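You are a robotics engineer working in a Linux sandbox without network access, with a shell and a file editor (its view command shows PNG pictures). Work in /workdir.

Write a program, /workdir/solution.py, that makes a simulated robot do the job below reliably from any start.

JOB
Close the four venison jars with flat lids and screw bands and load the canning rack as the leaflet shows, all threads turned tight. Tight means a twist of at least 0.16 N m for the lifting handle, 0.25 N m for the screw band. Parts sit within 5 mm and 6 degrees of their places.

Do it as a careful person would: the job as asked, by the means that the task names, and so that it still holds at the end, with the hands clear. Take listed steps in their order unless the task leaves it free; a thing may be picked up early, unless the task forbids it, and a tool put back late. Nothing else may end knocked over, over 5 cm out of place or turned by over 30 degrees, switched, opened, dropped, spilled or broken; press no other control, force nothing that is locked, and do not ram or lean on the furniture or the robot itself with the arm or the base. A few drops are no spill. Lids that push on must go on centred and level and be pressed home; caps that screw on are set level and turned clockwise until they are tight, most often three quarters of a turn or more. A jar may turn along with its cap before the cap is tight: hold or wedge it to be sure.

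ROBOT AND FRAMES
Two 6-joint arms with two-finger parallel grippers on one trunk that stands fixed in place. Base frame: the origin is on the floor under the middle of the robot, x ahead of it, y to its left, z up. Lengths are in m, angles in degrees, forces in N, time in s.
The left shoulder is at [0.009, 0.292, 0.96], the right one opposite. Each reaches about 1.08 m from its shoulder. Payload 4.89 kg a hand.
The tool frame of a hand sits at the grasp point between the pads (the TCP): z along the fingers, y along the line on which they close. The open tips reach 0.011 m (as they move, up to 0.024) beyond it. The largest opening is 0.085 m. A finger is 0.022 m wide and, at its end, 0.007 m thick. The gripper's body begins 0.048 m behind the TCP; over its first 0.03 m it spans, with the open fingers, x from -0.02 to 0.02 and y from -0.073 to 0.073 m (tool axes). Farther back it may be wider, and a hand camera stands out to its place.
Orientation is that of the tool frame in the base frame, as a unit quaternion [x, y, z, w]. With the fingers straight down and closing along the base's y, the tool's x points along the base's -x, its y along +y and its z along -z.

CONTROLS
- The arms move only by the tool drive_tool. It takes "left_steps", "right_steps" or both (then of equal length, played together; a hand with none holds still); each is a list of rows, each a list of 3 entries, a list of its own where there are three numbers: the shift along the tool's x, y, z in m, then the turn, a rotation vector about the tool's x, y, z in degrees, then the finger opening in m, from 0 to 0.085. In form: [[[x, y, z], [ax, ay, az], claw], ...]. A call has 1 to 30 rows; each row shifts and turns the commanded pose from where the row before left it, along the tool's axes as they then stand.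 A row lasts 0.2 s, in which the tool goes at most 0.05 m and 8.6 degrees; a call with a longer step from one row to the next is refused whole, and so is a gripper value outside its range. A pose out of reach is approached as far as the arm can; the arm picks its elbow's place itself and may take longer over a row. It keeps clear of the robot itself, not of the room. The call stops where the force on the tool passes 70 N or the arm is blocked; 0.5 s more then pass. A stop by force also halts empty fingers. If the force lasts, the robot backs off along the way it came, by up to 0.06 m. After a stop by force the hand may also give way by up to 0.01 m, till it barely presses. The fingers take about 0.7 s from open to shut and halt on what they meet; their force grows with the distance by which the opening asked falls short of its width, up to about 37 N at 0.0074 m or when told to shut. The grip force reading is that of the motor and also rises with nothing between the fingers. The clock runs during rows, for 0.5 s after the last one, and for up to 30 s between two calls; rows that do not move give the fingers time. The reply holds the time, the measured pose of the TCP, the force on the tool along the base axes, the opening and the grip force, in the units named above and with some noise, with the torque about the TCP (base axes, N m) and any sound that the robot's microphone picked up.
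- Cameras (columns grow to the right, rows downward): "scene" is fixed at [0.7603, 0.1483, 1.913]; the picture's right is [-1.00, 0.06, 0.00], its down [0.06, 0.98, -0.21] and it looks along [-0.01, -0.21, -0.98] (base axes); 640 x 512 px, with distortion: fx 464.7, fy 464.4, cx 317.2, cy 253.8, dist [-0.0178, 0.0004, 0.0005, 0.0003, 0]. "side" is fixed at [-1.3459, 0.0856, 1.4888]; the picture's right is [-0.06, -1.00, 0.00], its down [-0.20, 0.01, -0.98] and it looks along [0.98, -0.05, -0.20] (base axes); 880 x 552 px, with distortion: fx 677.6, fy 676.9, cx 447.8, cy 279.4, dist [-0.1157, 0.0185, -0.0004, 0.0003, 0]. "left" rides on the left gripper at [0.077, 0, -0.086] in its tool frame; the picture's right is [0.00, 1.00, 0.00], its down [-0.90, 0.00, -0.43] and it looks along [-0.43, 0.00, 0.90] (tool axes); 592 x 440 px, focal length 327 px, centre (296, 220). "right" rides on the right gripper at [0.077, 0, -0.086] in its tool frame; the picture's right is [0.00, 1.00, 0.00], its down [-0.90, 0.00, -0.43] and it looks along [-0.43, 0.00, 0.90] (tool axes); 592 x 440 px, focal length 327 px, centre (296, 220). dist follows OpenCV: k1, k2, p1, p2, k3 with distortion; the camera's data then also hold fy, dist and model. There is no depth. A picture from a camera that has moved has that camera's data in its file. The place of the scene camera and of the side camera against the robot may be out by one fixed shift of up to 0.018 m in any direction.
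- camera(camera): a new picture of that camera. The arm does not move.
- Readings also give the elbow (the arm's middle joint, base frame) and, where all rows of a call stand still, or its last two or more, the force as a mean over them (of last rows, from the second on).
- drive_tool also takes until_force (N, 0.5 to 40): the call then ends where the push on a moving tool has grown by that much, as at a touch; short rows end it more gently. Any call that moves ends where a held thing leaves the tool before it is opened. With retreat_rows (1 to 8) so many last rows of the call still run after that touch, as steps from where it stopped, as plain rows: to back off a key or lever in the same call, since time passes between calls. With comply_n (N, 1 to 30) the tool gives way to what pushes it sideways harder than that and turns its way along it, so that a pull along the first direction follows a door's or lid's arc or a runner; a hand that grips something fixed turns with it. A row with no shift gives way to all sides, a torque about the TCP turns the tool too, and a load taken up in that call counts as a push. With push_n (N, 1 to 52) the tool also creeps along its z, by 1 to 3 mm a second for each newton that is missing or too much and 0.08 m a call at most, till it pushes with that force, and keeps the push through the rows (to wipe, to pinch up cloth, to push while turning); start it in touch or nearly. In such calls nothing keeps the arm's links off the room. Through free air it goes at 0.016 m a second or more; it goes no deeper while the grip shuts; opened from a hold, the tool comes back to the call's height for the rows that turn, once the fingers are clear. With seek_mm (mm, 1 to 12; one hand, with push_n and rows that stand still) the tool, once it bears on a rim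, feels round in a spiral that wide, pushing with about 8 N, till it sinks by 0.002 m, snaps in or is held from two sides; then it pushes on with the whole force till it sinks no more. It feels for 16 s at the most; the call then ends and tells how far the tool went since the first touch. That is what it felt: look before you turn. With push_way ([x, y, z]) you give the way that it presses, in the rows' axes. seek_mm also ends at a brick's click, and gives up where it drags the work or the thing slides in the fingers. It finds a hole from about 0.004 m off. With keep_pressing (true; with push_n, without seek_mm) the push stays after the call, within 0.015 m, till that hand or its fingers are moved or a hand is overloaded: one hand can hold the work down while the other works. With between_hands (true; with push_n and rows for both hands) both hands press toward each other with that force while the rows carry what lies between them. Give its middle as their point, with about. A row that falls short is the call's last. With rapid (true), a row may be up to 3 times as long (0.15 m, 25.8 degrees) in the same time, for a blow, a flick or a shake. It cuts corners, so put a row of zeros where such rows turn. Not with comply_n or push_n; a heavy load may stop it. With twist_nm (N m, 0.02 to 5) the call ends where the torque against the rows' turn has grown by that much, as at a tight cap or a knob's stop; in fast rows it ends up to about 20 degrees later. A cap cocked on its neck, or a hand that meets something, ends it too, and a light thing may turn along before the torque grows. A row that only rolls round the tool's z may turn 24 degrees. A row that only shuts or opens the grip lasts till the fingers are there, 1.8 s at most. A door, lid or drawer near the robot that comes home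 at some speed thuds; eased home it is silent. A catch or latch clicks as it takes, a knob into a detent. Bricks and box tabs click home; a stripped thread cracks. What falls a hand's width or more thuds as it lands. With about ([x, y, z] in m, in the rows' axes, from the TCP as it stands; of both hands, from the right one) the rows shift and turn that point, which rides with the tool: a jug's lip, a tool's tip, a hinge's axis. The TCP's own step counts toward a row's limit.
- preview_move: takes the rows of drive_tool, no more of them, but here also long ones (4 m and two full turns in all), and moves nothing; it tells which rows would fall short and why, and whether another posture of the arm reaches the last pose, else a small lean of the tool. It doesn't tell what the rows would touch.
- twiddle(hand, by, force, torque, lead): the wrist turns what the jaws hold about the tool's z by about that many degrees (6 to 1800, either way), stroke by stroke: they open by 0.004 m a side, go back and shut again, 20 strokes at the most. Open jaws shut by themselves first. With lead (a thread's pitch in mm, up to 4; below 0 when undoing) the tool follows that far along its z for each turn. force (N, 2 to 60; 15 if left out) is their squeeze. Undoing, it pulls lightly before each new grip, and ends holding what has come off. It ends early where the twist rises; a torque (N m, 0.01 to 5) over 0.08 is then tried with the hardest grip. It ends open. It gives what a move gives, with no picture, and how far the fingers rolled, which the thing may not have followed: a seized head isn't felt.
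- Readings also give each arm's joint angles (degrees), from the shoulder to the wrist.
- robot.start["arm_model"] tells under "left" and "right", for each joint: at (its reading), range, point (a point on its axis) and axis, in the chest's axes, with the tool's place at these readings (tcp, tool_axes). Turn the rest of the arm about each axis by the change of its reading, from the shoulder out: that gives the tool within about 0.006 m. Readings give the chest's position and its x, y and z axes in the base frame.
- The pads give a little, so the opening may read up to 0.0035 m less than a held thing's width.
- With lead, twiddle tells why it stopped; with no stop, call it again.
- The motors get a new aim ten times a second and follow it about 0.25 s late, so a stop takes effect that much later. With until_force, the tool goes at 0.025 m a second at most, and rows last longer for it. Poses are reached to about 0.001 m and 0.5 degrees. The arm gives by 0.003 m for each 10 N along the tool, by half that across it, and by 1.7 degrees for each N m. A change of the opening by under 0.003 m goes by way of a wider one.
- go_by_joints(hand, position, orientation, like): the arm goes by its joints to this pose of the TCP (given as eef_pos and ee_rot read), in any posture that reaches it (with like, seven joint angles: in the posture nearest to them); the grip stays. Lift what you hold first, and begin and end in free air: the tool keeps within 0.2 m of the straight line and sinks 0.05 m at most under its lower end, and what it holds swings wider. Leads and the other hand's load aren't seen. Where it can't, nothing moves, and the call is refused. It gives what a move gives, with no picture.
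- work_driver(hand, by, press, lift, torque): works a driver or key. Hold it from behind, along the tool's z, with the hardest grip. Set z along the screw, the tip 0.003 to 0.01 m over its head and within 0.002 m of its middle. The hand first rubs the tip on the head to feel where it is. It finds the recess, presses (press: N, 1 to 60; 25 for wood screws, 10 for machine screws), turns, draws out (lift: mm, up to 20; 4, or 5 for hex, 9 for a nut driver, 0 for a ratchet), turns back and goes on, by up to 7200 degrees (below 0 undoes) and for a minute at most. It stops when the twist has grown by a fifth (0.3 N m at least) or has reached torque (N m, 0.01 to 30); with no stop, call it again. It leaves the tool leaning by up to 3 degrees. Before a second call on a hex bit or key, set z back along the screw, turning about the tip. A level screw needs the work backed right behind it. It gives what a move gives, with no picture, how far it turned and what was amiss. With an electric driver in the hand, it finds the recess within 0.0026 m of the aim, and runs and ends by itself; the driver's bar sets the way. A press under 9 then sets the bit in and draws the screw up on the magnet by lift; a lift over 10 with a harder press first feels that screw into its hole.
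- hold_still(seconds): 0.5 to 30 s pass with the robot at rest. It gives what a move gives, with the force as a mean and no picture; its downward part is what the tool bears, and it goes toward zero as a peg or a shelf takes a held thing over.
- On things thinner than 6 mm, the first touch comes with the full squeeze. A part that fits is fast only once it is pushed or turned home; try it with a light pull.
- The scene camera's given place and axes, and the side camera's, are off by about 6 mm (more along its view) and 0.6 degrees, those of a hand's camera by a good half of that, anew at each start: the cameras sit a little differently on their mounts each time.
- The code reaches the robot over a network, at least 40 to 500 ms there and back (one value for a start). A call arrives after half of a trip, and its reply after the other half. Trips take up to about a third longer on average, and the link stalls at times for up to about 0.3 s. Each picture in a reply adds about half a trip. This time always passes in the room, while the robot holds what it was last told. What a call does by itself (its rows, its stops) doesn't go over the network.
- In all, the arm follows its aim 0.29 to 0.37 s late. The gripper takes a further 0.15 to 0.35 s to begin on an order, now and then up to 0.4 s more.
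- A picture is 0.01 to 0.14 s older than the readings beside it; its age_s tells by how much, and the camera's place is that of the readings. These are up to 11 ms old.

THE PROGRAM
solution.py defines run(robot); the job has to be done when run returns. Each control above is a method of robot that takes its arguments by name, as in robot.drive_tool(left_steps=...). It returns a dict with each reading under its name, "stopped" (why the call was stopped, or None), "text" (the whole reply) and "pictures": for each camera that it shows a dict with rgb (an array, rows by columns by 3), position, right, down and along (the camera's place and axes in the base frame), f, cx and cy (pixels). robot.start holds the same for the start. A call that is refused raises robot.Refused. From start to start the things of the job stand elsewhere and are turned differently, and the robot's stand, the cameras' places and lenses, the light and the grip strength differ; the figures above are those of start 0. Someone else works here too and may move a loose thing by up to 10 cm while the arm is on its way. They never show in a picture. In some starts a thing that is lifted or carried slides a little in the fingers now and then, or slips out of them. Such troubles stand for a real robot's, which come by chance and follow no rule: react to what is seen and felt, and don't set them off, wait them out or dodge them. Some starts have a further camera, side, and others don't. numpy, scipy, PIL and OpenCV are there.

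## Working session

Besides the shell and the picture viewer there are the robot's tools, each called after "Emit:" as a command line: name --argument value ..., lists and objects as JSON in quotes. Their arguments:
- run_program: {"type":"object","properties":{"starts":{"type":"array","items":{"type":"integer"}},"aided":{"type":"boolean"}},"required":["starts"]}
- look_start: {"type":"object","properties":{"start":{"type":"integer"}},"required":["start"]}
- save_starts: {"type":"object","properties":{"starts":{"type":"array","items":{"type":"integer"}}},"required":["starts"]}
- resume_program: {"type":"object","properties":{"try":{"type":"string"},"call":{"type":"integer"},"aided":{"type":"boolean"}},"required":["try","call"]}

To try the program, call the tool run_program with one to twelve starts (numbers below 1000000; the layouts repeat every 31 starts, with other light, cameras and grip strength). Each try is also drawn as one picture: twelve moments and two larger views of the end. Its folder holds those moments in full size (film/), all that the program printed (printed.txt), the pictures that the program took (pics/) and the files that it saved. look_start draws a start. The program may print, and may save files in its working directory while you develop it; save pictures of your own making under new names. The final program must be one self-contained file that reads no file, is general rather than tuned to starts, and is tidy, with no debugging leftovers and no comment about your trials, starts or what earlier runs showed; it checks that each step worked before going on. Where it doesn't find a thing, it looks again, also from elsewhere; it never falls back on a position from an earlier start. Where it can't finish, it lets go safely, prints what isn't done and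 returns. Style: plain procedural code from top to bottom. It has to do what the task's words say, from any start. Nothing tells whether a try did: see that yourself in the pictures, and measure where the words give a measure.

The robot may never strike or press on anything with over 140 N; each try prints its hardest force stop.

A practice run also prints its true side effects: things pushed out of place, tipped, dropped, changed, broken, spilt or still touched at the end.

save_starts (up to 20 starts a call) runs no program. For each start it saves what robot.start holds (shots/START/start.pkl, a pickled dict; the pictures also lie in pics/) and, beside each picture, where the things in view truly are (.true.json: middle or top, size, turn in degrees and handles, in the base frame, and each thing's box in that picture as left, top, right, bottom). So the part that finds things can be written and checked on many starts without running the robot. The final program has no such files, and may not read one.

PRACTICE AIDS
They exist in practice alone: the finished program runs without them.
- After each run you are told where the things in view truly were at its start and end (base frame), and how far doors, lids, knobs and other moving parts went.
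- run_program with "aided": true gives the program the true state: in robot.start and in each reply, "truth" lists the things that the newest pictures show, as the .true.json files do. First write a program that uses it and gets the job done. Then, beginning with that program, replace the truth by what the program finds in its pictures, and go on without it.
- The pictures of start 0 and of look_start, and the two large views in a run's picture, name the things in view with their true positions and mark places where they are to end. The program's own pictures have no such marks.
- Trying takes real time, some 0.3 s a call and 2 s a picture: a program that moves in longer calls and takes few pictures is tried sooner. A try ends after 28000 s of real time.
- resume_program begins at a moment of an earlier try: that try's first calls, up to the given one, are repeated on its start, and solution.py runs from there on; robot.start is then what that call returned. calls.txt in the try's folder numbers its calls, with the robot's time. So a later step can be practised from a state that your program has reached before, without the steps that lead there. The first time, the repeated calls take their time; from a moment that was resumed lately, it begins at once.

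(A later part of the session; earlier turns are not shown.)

```bash
cd /workdir; cat dev/f/4_work.py
```

```text
# ---------------------------------------------------------------- picking up and setting down

def scoop(p, yaw=None):
    """The right hand's attitude for lids and bands: leaning so that its camera looks straight down on them."""
    distance = apart(p, bot["shoulder"]["right"])
    toward = arm_heading("right", p) - (18 if distance > 0.93 else 30) if yaw is None else yaw
    return attitude(toward + 180, np.clip(25 + 400 * (distance - 0.96), 25, 42), toward)


def grasps(side, part):
    """Ways to take a thing: (cost, TCP, attitude, opening, width when held), in the thing's own frame."""
    kind, axes = part["kind"], part["axes"]
    if kind in ("lid", "band"):
        size, low = (0.054, -0.002) if kind == "lid" else (0.062, -0.006)
        usual = azimuth(scoop(part["at"])[:, 2])
        for turn in range(-180, 180, 15):
            R = scoop(part["at"], usual + turn)
            yield 4e-5 * abs(turn), low * UP - R @ [-0.011, 0, tip_reach(size)], R, size + 0.014, size
    elif upright(part):
        for turn in range(-120, 121, 10):
            yield 2e-5 * abs(turn), 0.022 * UP, attitude(arm_heading(side, part["at"]) + turn), OPEN, 0.060
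    else:
        level = lying(0).T
        if kind == "jar":
            yield 0, np.array([0, 0.001, 0.016]), level @ attitude(180, 45, 0), 0.078, 0.060
        else:
            yield 0, np.array([0, 0.015, 0.057]), level @ attitude(180, 45, 0), 0.068, 0.056
        for along in (-0.008,) if kind == "jar" else (0.015, -0.005, -0.025):
            for yaw, lean, tilt in np.ndindex(2, 5, 3):
                R = level @ turned([15 * (tilt - 1), 0, 0]) @ attitude(180 * yaw, 20 * (lean - 2), 0)
                cost = 0.011 + 3e-5 * (20 * abs(lean - 2) + 15 * abs(tilt - 1)) + 0.05 * abs(along - 0.015)
                if kind == "jar":
                    yield cost, along * UP + 0.003 * -R[:, 2], R, 0.074, 0.060
                else:
                    yield cost, along * UP - 0.0195 * R[:, 2], R, 0.026, 0.012


def best_grasp(side, part):
    """The grasp with most room on the way in, and its merit."""
    others, best = obstacles(but=part), (-1.0, None)
    for grasp in grasps(side, part):
        cost, p, R, claw, _ = grasp
        p, R = part["at"] + part["axes"] @ p, part["axes"] @ R
        if 0.015 - cost > best[0] and reachable(side, p, R):
            corners = hand_boxes(claw)
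            points = p + ((corners[:, :, None] + corners[:, None]) / 2).reshape(-1, 3) @ R.T
            way = np.concatenate([points - back * R[:, 2] for back in (0, 0.02, 0.04, 0.06)])
            if points[:, 2].min() > bot["counter"] - 0.003:
                best = max(best, (min(room(way, others), 0.015) - cost, grasp), key=lambda pair: pair[0])
    return best


def load(side):
    """What a hand holds, in the base frame: a list of one thing or none."""
    held, (p, R) = bot["held"][side], pose(side)
    return [thing(held["kind"], p + R @ held["at"], R @ held["axes"])] if held else []


def check_load(side, view):
    """Measures how the held thing sits in the fingers, where it may have slid."""
    (part,), (p, R) = load(side), pose(side)
    leeway = [0.004, 0.001, 0.004, 1, 4, 1]
    starts = [thing(part["kind"], part["at"] + R @ [x, 0, z], part["axes"])
              for x in np.linspace(-0.015, 0.015, 7) for z in np.linspace(-0.01, 0.02, 7)]
    part = clearest(measure(start, [view], leeway, R) for start in (part, clearest(fit(s, [view], leeway, R) for s in starts)))
    if not sure(part):
        raise Trouble(f"the {part['kind']} does not sit right in the fingers")
    bot["held"][side].update(at=(part["at"] - p) @ R, axes=R.T @ part["axes"])


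def pick(side, part):
    """Takes a thing, looking at it once more from close by and again before the fingers shut."""
    kind, bot["last seen"] = part["kind"], part["at"]
    merit, grasp = best_grasp(side, part)
    forget(part)
    if merit < -0.025:
        raise Trouble(f"the hand cannot get at a {kind}")
    _, p, R, bot["claw"][side], size = grasp
    for back in (0.07, 0.0):
        axes = part["axes"] @ R
        goal = part["at"] + part["axes"] @ p
        if back:
            travel(side, goal - back * axes[:, 2], axes)
        else:
            move(side, goal - 0.045 * axes[:, 2], axes, step=0.005, until_force=8)
            settle(side, goal - 0.045 * axes[:, 2], axes)
            touch(side, 0.045 * axes[:, 2], 6, 0.004)
        part = spot_again(look(side), part)
        if part is None:
            raise Trouble(f"a {kind} is no longer where it was")
    off = (part["at"] + part["axes"] @ p - pose(side)[0]) @ axes
    if np.abs(off).max() > 0.006:
        raise Trouble(f"the {kind} is not between the fingers")
    grip(side, SHUT)
    if abs(width(side) - size) > 0.004:
        raise Trouble(f"the fingers did not close on the {kind}")
    here, axes = pose(side)
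    at = (part["at"] - here) @ axes * [1, 0, 1]
    bot["held"][side] = {"kind": kind, "at": at, "axes": axes.T @ part["axes"], "claw": grasp[3], "from": (here, axes)}
    move(side, here + 0.012 * UP)
    move(side, here + 0.012 * UP - 0.05 * axes[:, 2])
    rise(side)


def release(side):
    """Opens the fingers and draws them back; gives the thing that they held."""
    parts, claw = load(side), bot["held"][side]["claw"] if bot["held"][side] else max(width(side) + 0.012, 0.03)
    bot["held"][side] = None
    grip(side, min(claw, OPEN))
    p, R = pose(side)
    move(side, p - 0.05 * R[:, 2], R)
    return parts


def put_down(side, p, R):
    """Lowers the load till it rests, about where the hand has this pose, and lets go."""
    travel(side, p + 0.04 * UP, R)
    touch(side, -0.06 * UP, 4, 0.003)
    bot["last seen"] = release(side)[0]["at"]


def carrying_pose(side, at, R):
    """The hand's pose near attitude R at which its load stands upright with its middle at this point."""
    held = bot["held"][side]
    R = turned(swing(R @ held["axes"][:, 2], UP)) @ R
    return at - R @ held["at"], R


def insert(side, at, R, depth, pitch):
    """Lowers the load by depth to its seat; where it bears on the rim instead, tries again beside."""
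    travel(side, *carrying_pose(side, at + (depth + 0.022) * UP, R))
    for radius, count in ((0, 1), (1, 6), (2, 12)):
        for angle in np.arange(count) * 360 / count:
            check_load(side, look(side))
            p, R = carrying_pose(side, at + radius * pitch * heading(angle), R)
            settle(side, p + (depth + 0.005) * UP, R)
            touch(side, -(depth + 0.010) * UP, 3, min(depth / 3, 0.002))
            if pose(side)[0][2] - p[2] < max(depth / 2, 0.003):
                return
            move(side, np.r_[pose(side)[0][:2], p[2] + depth + 0.006])
    raise Trouble(f"the {load(side)[0]['kind']} does not go into its place")


def free_places():
    """Points of the counter: between the places where the jars stood, and between these and the rack."""
    return [(a + b) / 2 for a in bot["ground"] for b in bot["ground"] + [bot["rack"]["at"]]]


def take_lying(side, part):
    """Takes a lying thing so that the hand can turn it upright; tells whether it could.

    Where the hand has no room for that, it only moves the thing to a free place.
    """
    direct = best_grasp(side, part)[1]
    pick(side, part)
    if direct[0] == 0:
        return True
    held, options = bot["held"][side], []
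    for place in free_places():
        for yaw in range(0, 360, 30):
            there = thing(part["kind"], above(place, SOLID[part["kind"]][1][0]), lying(yaw))
            R = there["axes"] @ held["axes"].T
            p = there["at"] - R @ held["at"]
            space = min(room(body(there), obstacles()), room(p + hand_boxes(held["claw"]).reshape(-1, 3) @ R.T, obstacles()))
            if reachable(side, p, R) and space > 0.005:
                options.append((min(space, 0.04) + 3 * best_grasp(side, there)[0], p, R))
    if not options:
        raise Trouble(f"there is no free place for the {part['kind']}")
    put_down(side, *max(options, key=lambda option: option[0])[1:])
    survey(side, bot["last seen"])
    return False


def stand_up(side):
    """Turns the held jar upright and sets it on a free place."""
    options = []
    for place in free_places():
        for yaw in range(0, 360, 30):
            there = thing("jar", above(place, 0.046))
            p, R = carrying_pose(side, there["at"], attitude(yaw, 45, yaw))
            hand = p + hand_boxes(0.078).reshape(-1, 3) @ R.T
            if reachable(side, p, R):
                space = room(np.concatenate([body(there), hand, hand - 0.05 * R[:, 2]]), obstacles())
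                options.append((min(space, 0.04) - 0.02 * apart(place, pose(side)[0]), p, R))
    _, p, R = max(options, key=lambda option: option[0])
    travel(side, np.r_[p[:2], safe_height(side)], R)
    check_load(side, look(side))
    put_down(side, *carrying_pose(side, above(load(side)[0]["at"], 0.046), R))
    survey(side, bot["last seen"])


# ---------------------------------------------------------------- the steps

def load_jar(hole):
    side = "left"
    for _ in range(5):
        jar = find(side, "jar")
        if upright(jar):
            break
        if take_lying(side, jar):
            stand_up(side)
    else:
        raise Trouble("a jar does not stay upright")
    pick(side, jar)
    check_rack(side)
    R = pose(side)[1]
    insert(side, seat("jar", hole)["at"], R, 0.024, 0.0025)
    bot["last seen"] = release(side)[0]["at"]
    rise(side)
    if not spot_again(look(side), seat("jar", hole), 0.004):
        raise Trouble("the jar does not stand in its hole")


def cover(kind, under, hole):
    """Sets a lid on a jar, or a band on a lid; gives the thing as it then sits, and the middle of what is under it."""
    side = "right"
    pick(side, find(side, kind))
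    lean = swing(-UP, bot["held"][side]["from"][1][:, 2])
    toward = arm_heading(side, bot["rack"]["at"]) - 30
    R = attitude(toward + 180, np.linalg.norm(lean), toward)
    for again in (False, True):
        if again:
            check_rack(side)
        travel(side, *carrying_pose(side, above(seat(kind, hole)["at"] - 0.06 * heading(toward), 0.14), R))
        view = look(side)
        check_load(side, view)
        target = spot_again(masked(view, map(body, load(side))), seat(under, hole), 0.008)
        if target:
            break
    else:
        bot["stage"][hole] -= 1
        raise Trouble(f"there is no {under} to put the {kind} on")
    bot["jars"][hole] = (target["at"] - bot["rack"]["at"]) @ bot["rack"]["axes"] * [1, 1, 0]
    at = seat(kind, hole)["at"]
    move(side, *carrying_pose(side, above(at, 0.14), R))
    insert(side, at, R, 0.003 if kind == "lid" else 0.008, 0.0012)
    bot["last seen"] = release(side)[0]["at"]
    part = spot_again(look(side), seat(kind, hole), 0.008)
    if not part or apart(part["at"], at) > (0.002 if kind == "lid" else 0.003):
        raise Trouble(f"the {kind} is not centred on its jar")


def lay_lid(hole):
    cover("lid", "jar", hole)


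def screw_band(hole):
    """Sets a band on its jar and runs it down with the fingertips pressed on its top."""
    side = "right"
    cover("band", "lid", hole)
    bot["claw"][side] = 0.044
    seated = above(seat("band", hole)["at"], 0.102 + tip_reach(0.044))
    R = attitude(arm_heading(side, seated) + 160)
    for stroke in range(5):
        travel(side, seated + 0.02 * UP, R)
        settle(side, seated + 0.015 * UP, R)
        if not touch(side, -0.02 * UP, 4):
            raise Trouble("the fingers find no band to turn")
        roll(side, 200 if stroke else 300, 10, push_n=18, twist_nm=0.25)
        if stroke and pose(side)[0][2] < seated[2] + 0.0005:
            rise(side)
            return
    raise Trouble("the band does not run down")


def tighten_band(hole):
    """Presses the palm on a band, which also holds the jar on the rack, and turns it tight."""
    side = "right"
    bot["claw"][side] = OPEN
    band = thing("band", above(seat("band", hole)["at"], 0.094))
    band = spot_again(peer(side, band["at"], 0.2), band, 0.008)
    if not band:
        raise Trouble("the band is not to be seen on its jar")
    ahead = arm_heading(side, band["at"])
    yaw = ahead + 90 + wrap(rack_yaw() - ahead, 90)
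    for stroke in range(4):
        travel(side, above(band["at"], 0.125), attitude(yaw + 6))
        settle(side, above(band["at"], 0.12), attitude(yaw + 6))
        if not touch(side, -0.075 * UP, 6, 0.004) or pose(side)[0][2] > bot["counter"] + 0.058:
            raise Trouble("the palm does not get onto the band")
        drive(side, [row(side)] * 10, push_n=52, keep_pressing=True)
        roll(side, 12, 1, push_n=52, keep_pressing=True)
        tight = twist(side) > 0.3
        move(side, pose(side)[0] + 0.004 * UP)
        move(side, above(band["at"], 0.125), attitude(yaw))
        if tight and stroke:
            rise(side)
            return
    raise Trouble("the band does not come tight")


def set_handle():
    """Turns the handle upright and stands its socket on the rack's stud."""
    side = "left"
    check_rack(side)
    for _ in range(4):
        if take_lying(side, find(side, "handle")):
            break
    else:
        raise Trouble("the handle lies where the hand cannot turn it upright")
    options = []
    for yaw in rack_yaw() + np.array([45, 135, -45, -135]):
        p, R = carrying_pose(side, above(bot["rack"]["at"], SEAT["handle"]), attitude(yaw, 45, yaw))
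        space = room(p + hand_boxes(0.068).reshape(-1, 3) @ R.T, bot["loose"])
        options.append((reachable(side, p, R) + min(space, 0.05) - 1e-5 * abs(wrap(yaw - arm_heading(side, p))), R))
    R = max(options, key=lambda option: option[0])[1]
    travel(side, np.r_[pose(side)[0][:2], safe_height(side)], R)
    check_load(side, look(side))
    insert(side, above(bot["rack"]["at"], SEAT["handle"]), R, 0.010, 0.0014)
    (handle,) = release(side)
    bot["last seen"] = handle["at"]
    bot["handle"] = spot_again(look(side), handle, 0.004)
    if not bot["handle"]:
        raise Trouble("the handle does not stand on the stud")


def screw_handle():
    """Screws the handle down by half turns, then tightens it in small steps."""
    side = "left"
    bot["claw"][side] = 0.075
    top = above(bot["rack"]["at"], 0.164)
    ahead = arm_heading(side, top) + 75
    travel(side, np.r_[pose(side)[0][:2], top[2] + 0.045], pose(side)[1])
    move(side, top + 0.045 * UP, attitude(ahead))
    view = look(side)
    handle = clearest(fit(thing("handle", above(top, SEAT["handle"]), turned(yaw * UP)), [view], [0.002, 0.002, 0.003, 0, 0, 5])
                      for yaw in range(0, 180, 6))
    if handle["colour"] < 0.7:
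        bot["handle"] = None
        raise Trouble("the handle does not stand on the stud")
    R = attitude(ahead + wrap(azimuth(handle["axes"][:, 0]) - ahead, 180))
    move(side, top + 0.045 * UP, R)
    for stroke in range(12):
        move(side, top, R, step=0.005 if stroke == 0 else 0.03)
        settle(side, top, R)
        grip(side, SHUT)
        if abs(width(side) - 0.018) > 0.004:
            raise Trouble("the fingers did not close on the handle")
        if roll(side, 180, 7.5, push_n=8, twist_nm=0.13):
            break
        top = (top + pose(side)[0]) / 2 - 0.0003 * UP
        grip(side, 0.075)
        roll(side, -180, 22)
    for _ in range(15):
        roll(side, 3, 1, push_n=18)
        if twist(side) > 0.3:
            grip(side, 0.06)
            move(side, pose(side)[0] + 0.06 * UP)
            return
    raise Trouble("the handle does not come tight")


def recover(side):
    """Frees a hand after a trouble: puts its load back where it came from and draws away."""
    for _ in range(3):
        try:
            if bot["held"][side]:
                put_down(side, *bot["held"][side]["from"])
            elif pose(side)[0][2] < safe_height(side) + 0.03:
                release(side)
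            rise(side)
            grip(side, OPEN)
            return
        except Trouble as trouble:
            print(f"While freeing the {side} hand: {trouble}.")


def next_step():
    """The first step of the leaflet that is not done: its name, hand, function and hole."""
    stage = min(bot["stage"])
    if stage < 4:
        return (("loading a jar", "left", load_jar), ("laying a lid", "right", lay_lid),
                ("screwing a band on", "right", screw_band),
                ("tightening a band", "right", tighten_band))[stage] + (bot["stage"].index(stage),)
    return "fitting the handle", "left", None, None


def run(robot):
    start = robot.start
    bot.update(robot=robot, now=start, counter=WORKTOP, loose=[], stage=[0] * 4, handle=None, patience=20,
               claw={side: OPEN for side in SIDES}, held={side: None for side in SIDES},
               mount={side: np.zeros(6) for side in SIDES},
               shoulder={side: np.array(start["chest position"]) + start["arm_model"][side]["point"][0] for side in SIDES})
    try:
        park("left")
        park("right")
        find_rack()
        for side in SIDES[::-1]:
            park(SIDES[side == "left"])
            for spot in spots_round_rack(0.25):
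                if (spot[1] > bot["rack"]["at"][1]) == (side == "left"):
                    survey(side, spot)
    except (Trouble, robot.Refused) as trouble:
        print(f"Nothing is done: {trouble}.")
        return
    rack = bot["rack"]
    bot["last seen"] = rack["at"]
    bot["ground"] = [part["at"] for part in bot["loose"] if part["kind"] == "jar"]
    bot["jars"] = sorted((0.065 * heading(90 * k) for k in range(4)),
                         key=lambda hole: -apart(rack["at"] + rack["axes"] @ hole, bot["shoulder"]["left"]))
    done = False
    while not done and bot["patience"] > 0:
        name, side, step, hole = next_step()
        try:
            park(SIDES[side == "left"])
            if step:
                step(hole)
                bot["stage"][hole] += 1
            elif not bot["handle"]:
                set_handle()
            else:
                screw_handle()
                done = True
        except (Trouble, robot.Refused) as trouble:
            print(f"While {name}: {trouble}.")
            bot["patience"] -= 1
            recover(side)
            try:
                survey(side, bot["last seen"])
            except Trouble:
                pass
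    for side in SIDES:
        move(side, pose(side)[0] + 0.03 * UP)
        park(side)
    print("Done." if done else f"Not done: {name} and what follows it.")
```

Emit:
run_program --starts '[2]' --aided true

```text
start 2: the program ran to its end; ended at 1365 s after 589 calls; force stops 0; side effects: none; picture: runs/023_start2/film.png
truly, at the start (base frame, m): canning rack middle [0.585, -0.016, 0.938], turned -42.0 degrees; venison jar middle [0.488, 0.137, 0.96], turned -44.0 degrees; flat lid middle [0.878, -0.129, 0.932], turned -47.0 degrees; venison jar middle [0.383, 0.074, 0.96], turned -54.0 degrees; flat lid middle [0.937, -0.192, 0.932], turned -47.0 degrees; venison jar middle [0.406, 0.213, 0.96], turned 102.0 degrees; flat lid middle [0.814, -0.189, 0.932], turned -47.0 degrees; venison jar middle [0.559, 0.29, 0.96], turned 179.0 degrees; flat lid middle [0.873, -0.252, 0.932], turned -47.0 degrees; lifting handle middle [0.645, 0.136, 0.923], turned 43.0 degrees; screw band middle [0.669, -0.2, 0.922], turned -48.0 degrees; screw band middle [0.712, -0.274, 0.922], turned -36.0 degrees; screw band middle [0.776, -0.351, 0.922], turned -118.0 degrees; screw band middle [0.758, -0.086, 0.922], turned -23.0 degrees; ribbed draining board middle [0.876, -0.191, 0.922], turned -47.0 degrees; steel mixing bowl middle [0.792, 0.227, 0.976], turned -45.0 degrees
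truly, at the end (base frame, m): canning rack middle [0.585, -0.016, 0.938], turned -42.0 degrees; venison jar middle [0.649, -0.013, 0.966], turned -23.0 degrees; flat lid middle [0.649, -0.013, 1.011], turned -31.0 degrees; venison jar middle [0.588, -0.081, 0.966], turned -22.0 degrees; flat lid middle [0.956, -0.196, 0.925], turned -33.0 degrees; venison jar middle [0.581, 0.049, 0.966], turned 117.0 degrees; flat lid middle [0.588, -0.081, 1.011], turned -29.0 degrees; venison jar middle [0.519, -0.019, 0.966], turned -19.0 degrees; flat lid middle [0.581, 0.049, 1.011], turned -24.0 degrees; lifting handle middle [0.645, 0.136, 0.923], turned 43.0 degrees; screw band middle [0.669, -0.2, 0.922], turned -48.0 degrees; screw band middle [0.712, -0.274, 0.922], turned -36.0 degrees; screw band middle [0.776, -0.351, 0.922], turned -118.0 degrees; screw band middle [0.758, -0.086, 0.922], turned -23.0 degrees; kitchen scale tare button middle [0.381, 0.629, 0.933], slid to -0.0 (shut 0.0, open 0.002); measuring jug middle [0.664, 0.552, 0.986], turned 115.0 degrees
truly, parts that move: kitchen scale tare button slides from 0 (shut) to 2 (open) mm: -0 at the start, -0 to -0 on the way, -0 at the end
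[392.6] While laying a lid: a lid is no longer where it was.
[415.8] While laying a lid: a lid is no longer where it was.
[590.8] While laying a lid: the fingers did not close on the lid.
[634.6] While laying a lid: the fingers did not close on the lid.
[676.3] While laying a lid: the lid is not between the fingers.
[716.9] While laying a lid: the fingers did not close on the lid.
[757.2] While laying a lid: the fingers did not close on the lid.
[801.4] While laying a lid: the fingers did not close on the lid.
[847.4] While laying a lid: the lid is not between the fingers.
[891.9] While laying a lid: the lid is not between the fingers.
[933.8] While laying a lid: the lid is not between the fingers.
[976.3] While laying a lid: the lid is not between the fingers.
[1019.3] While laying a lid: the lid is not between the fingers.
[1062.8] While laying a lid: the lid is not between the fingers.
[1111.5] While laying a lid: the lid is not between the fingers.
[1156.4] While laying a lid: the lid is not between the fingers.
[1198.5] While laying a lid: the lid is not between the fingers.
[1244.2] While laying a lid: the lid is not between the fingers.
[1283.3] While laying a lid: the lid is not between the fingers.
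[1328.8] While laying a lid: the lid is not between the fingers.
[1365.0] Not done: laying a lid and what follows it.
```

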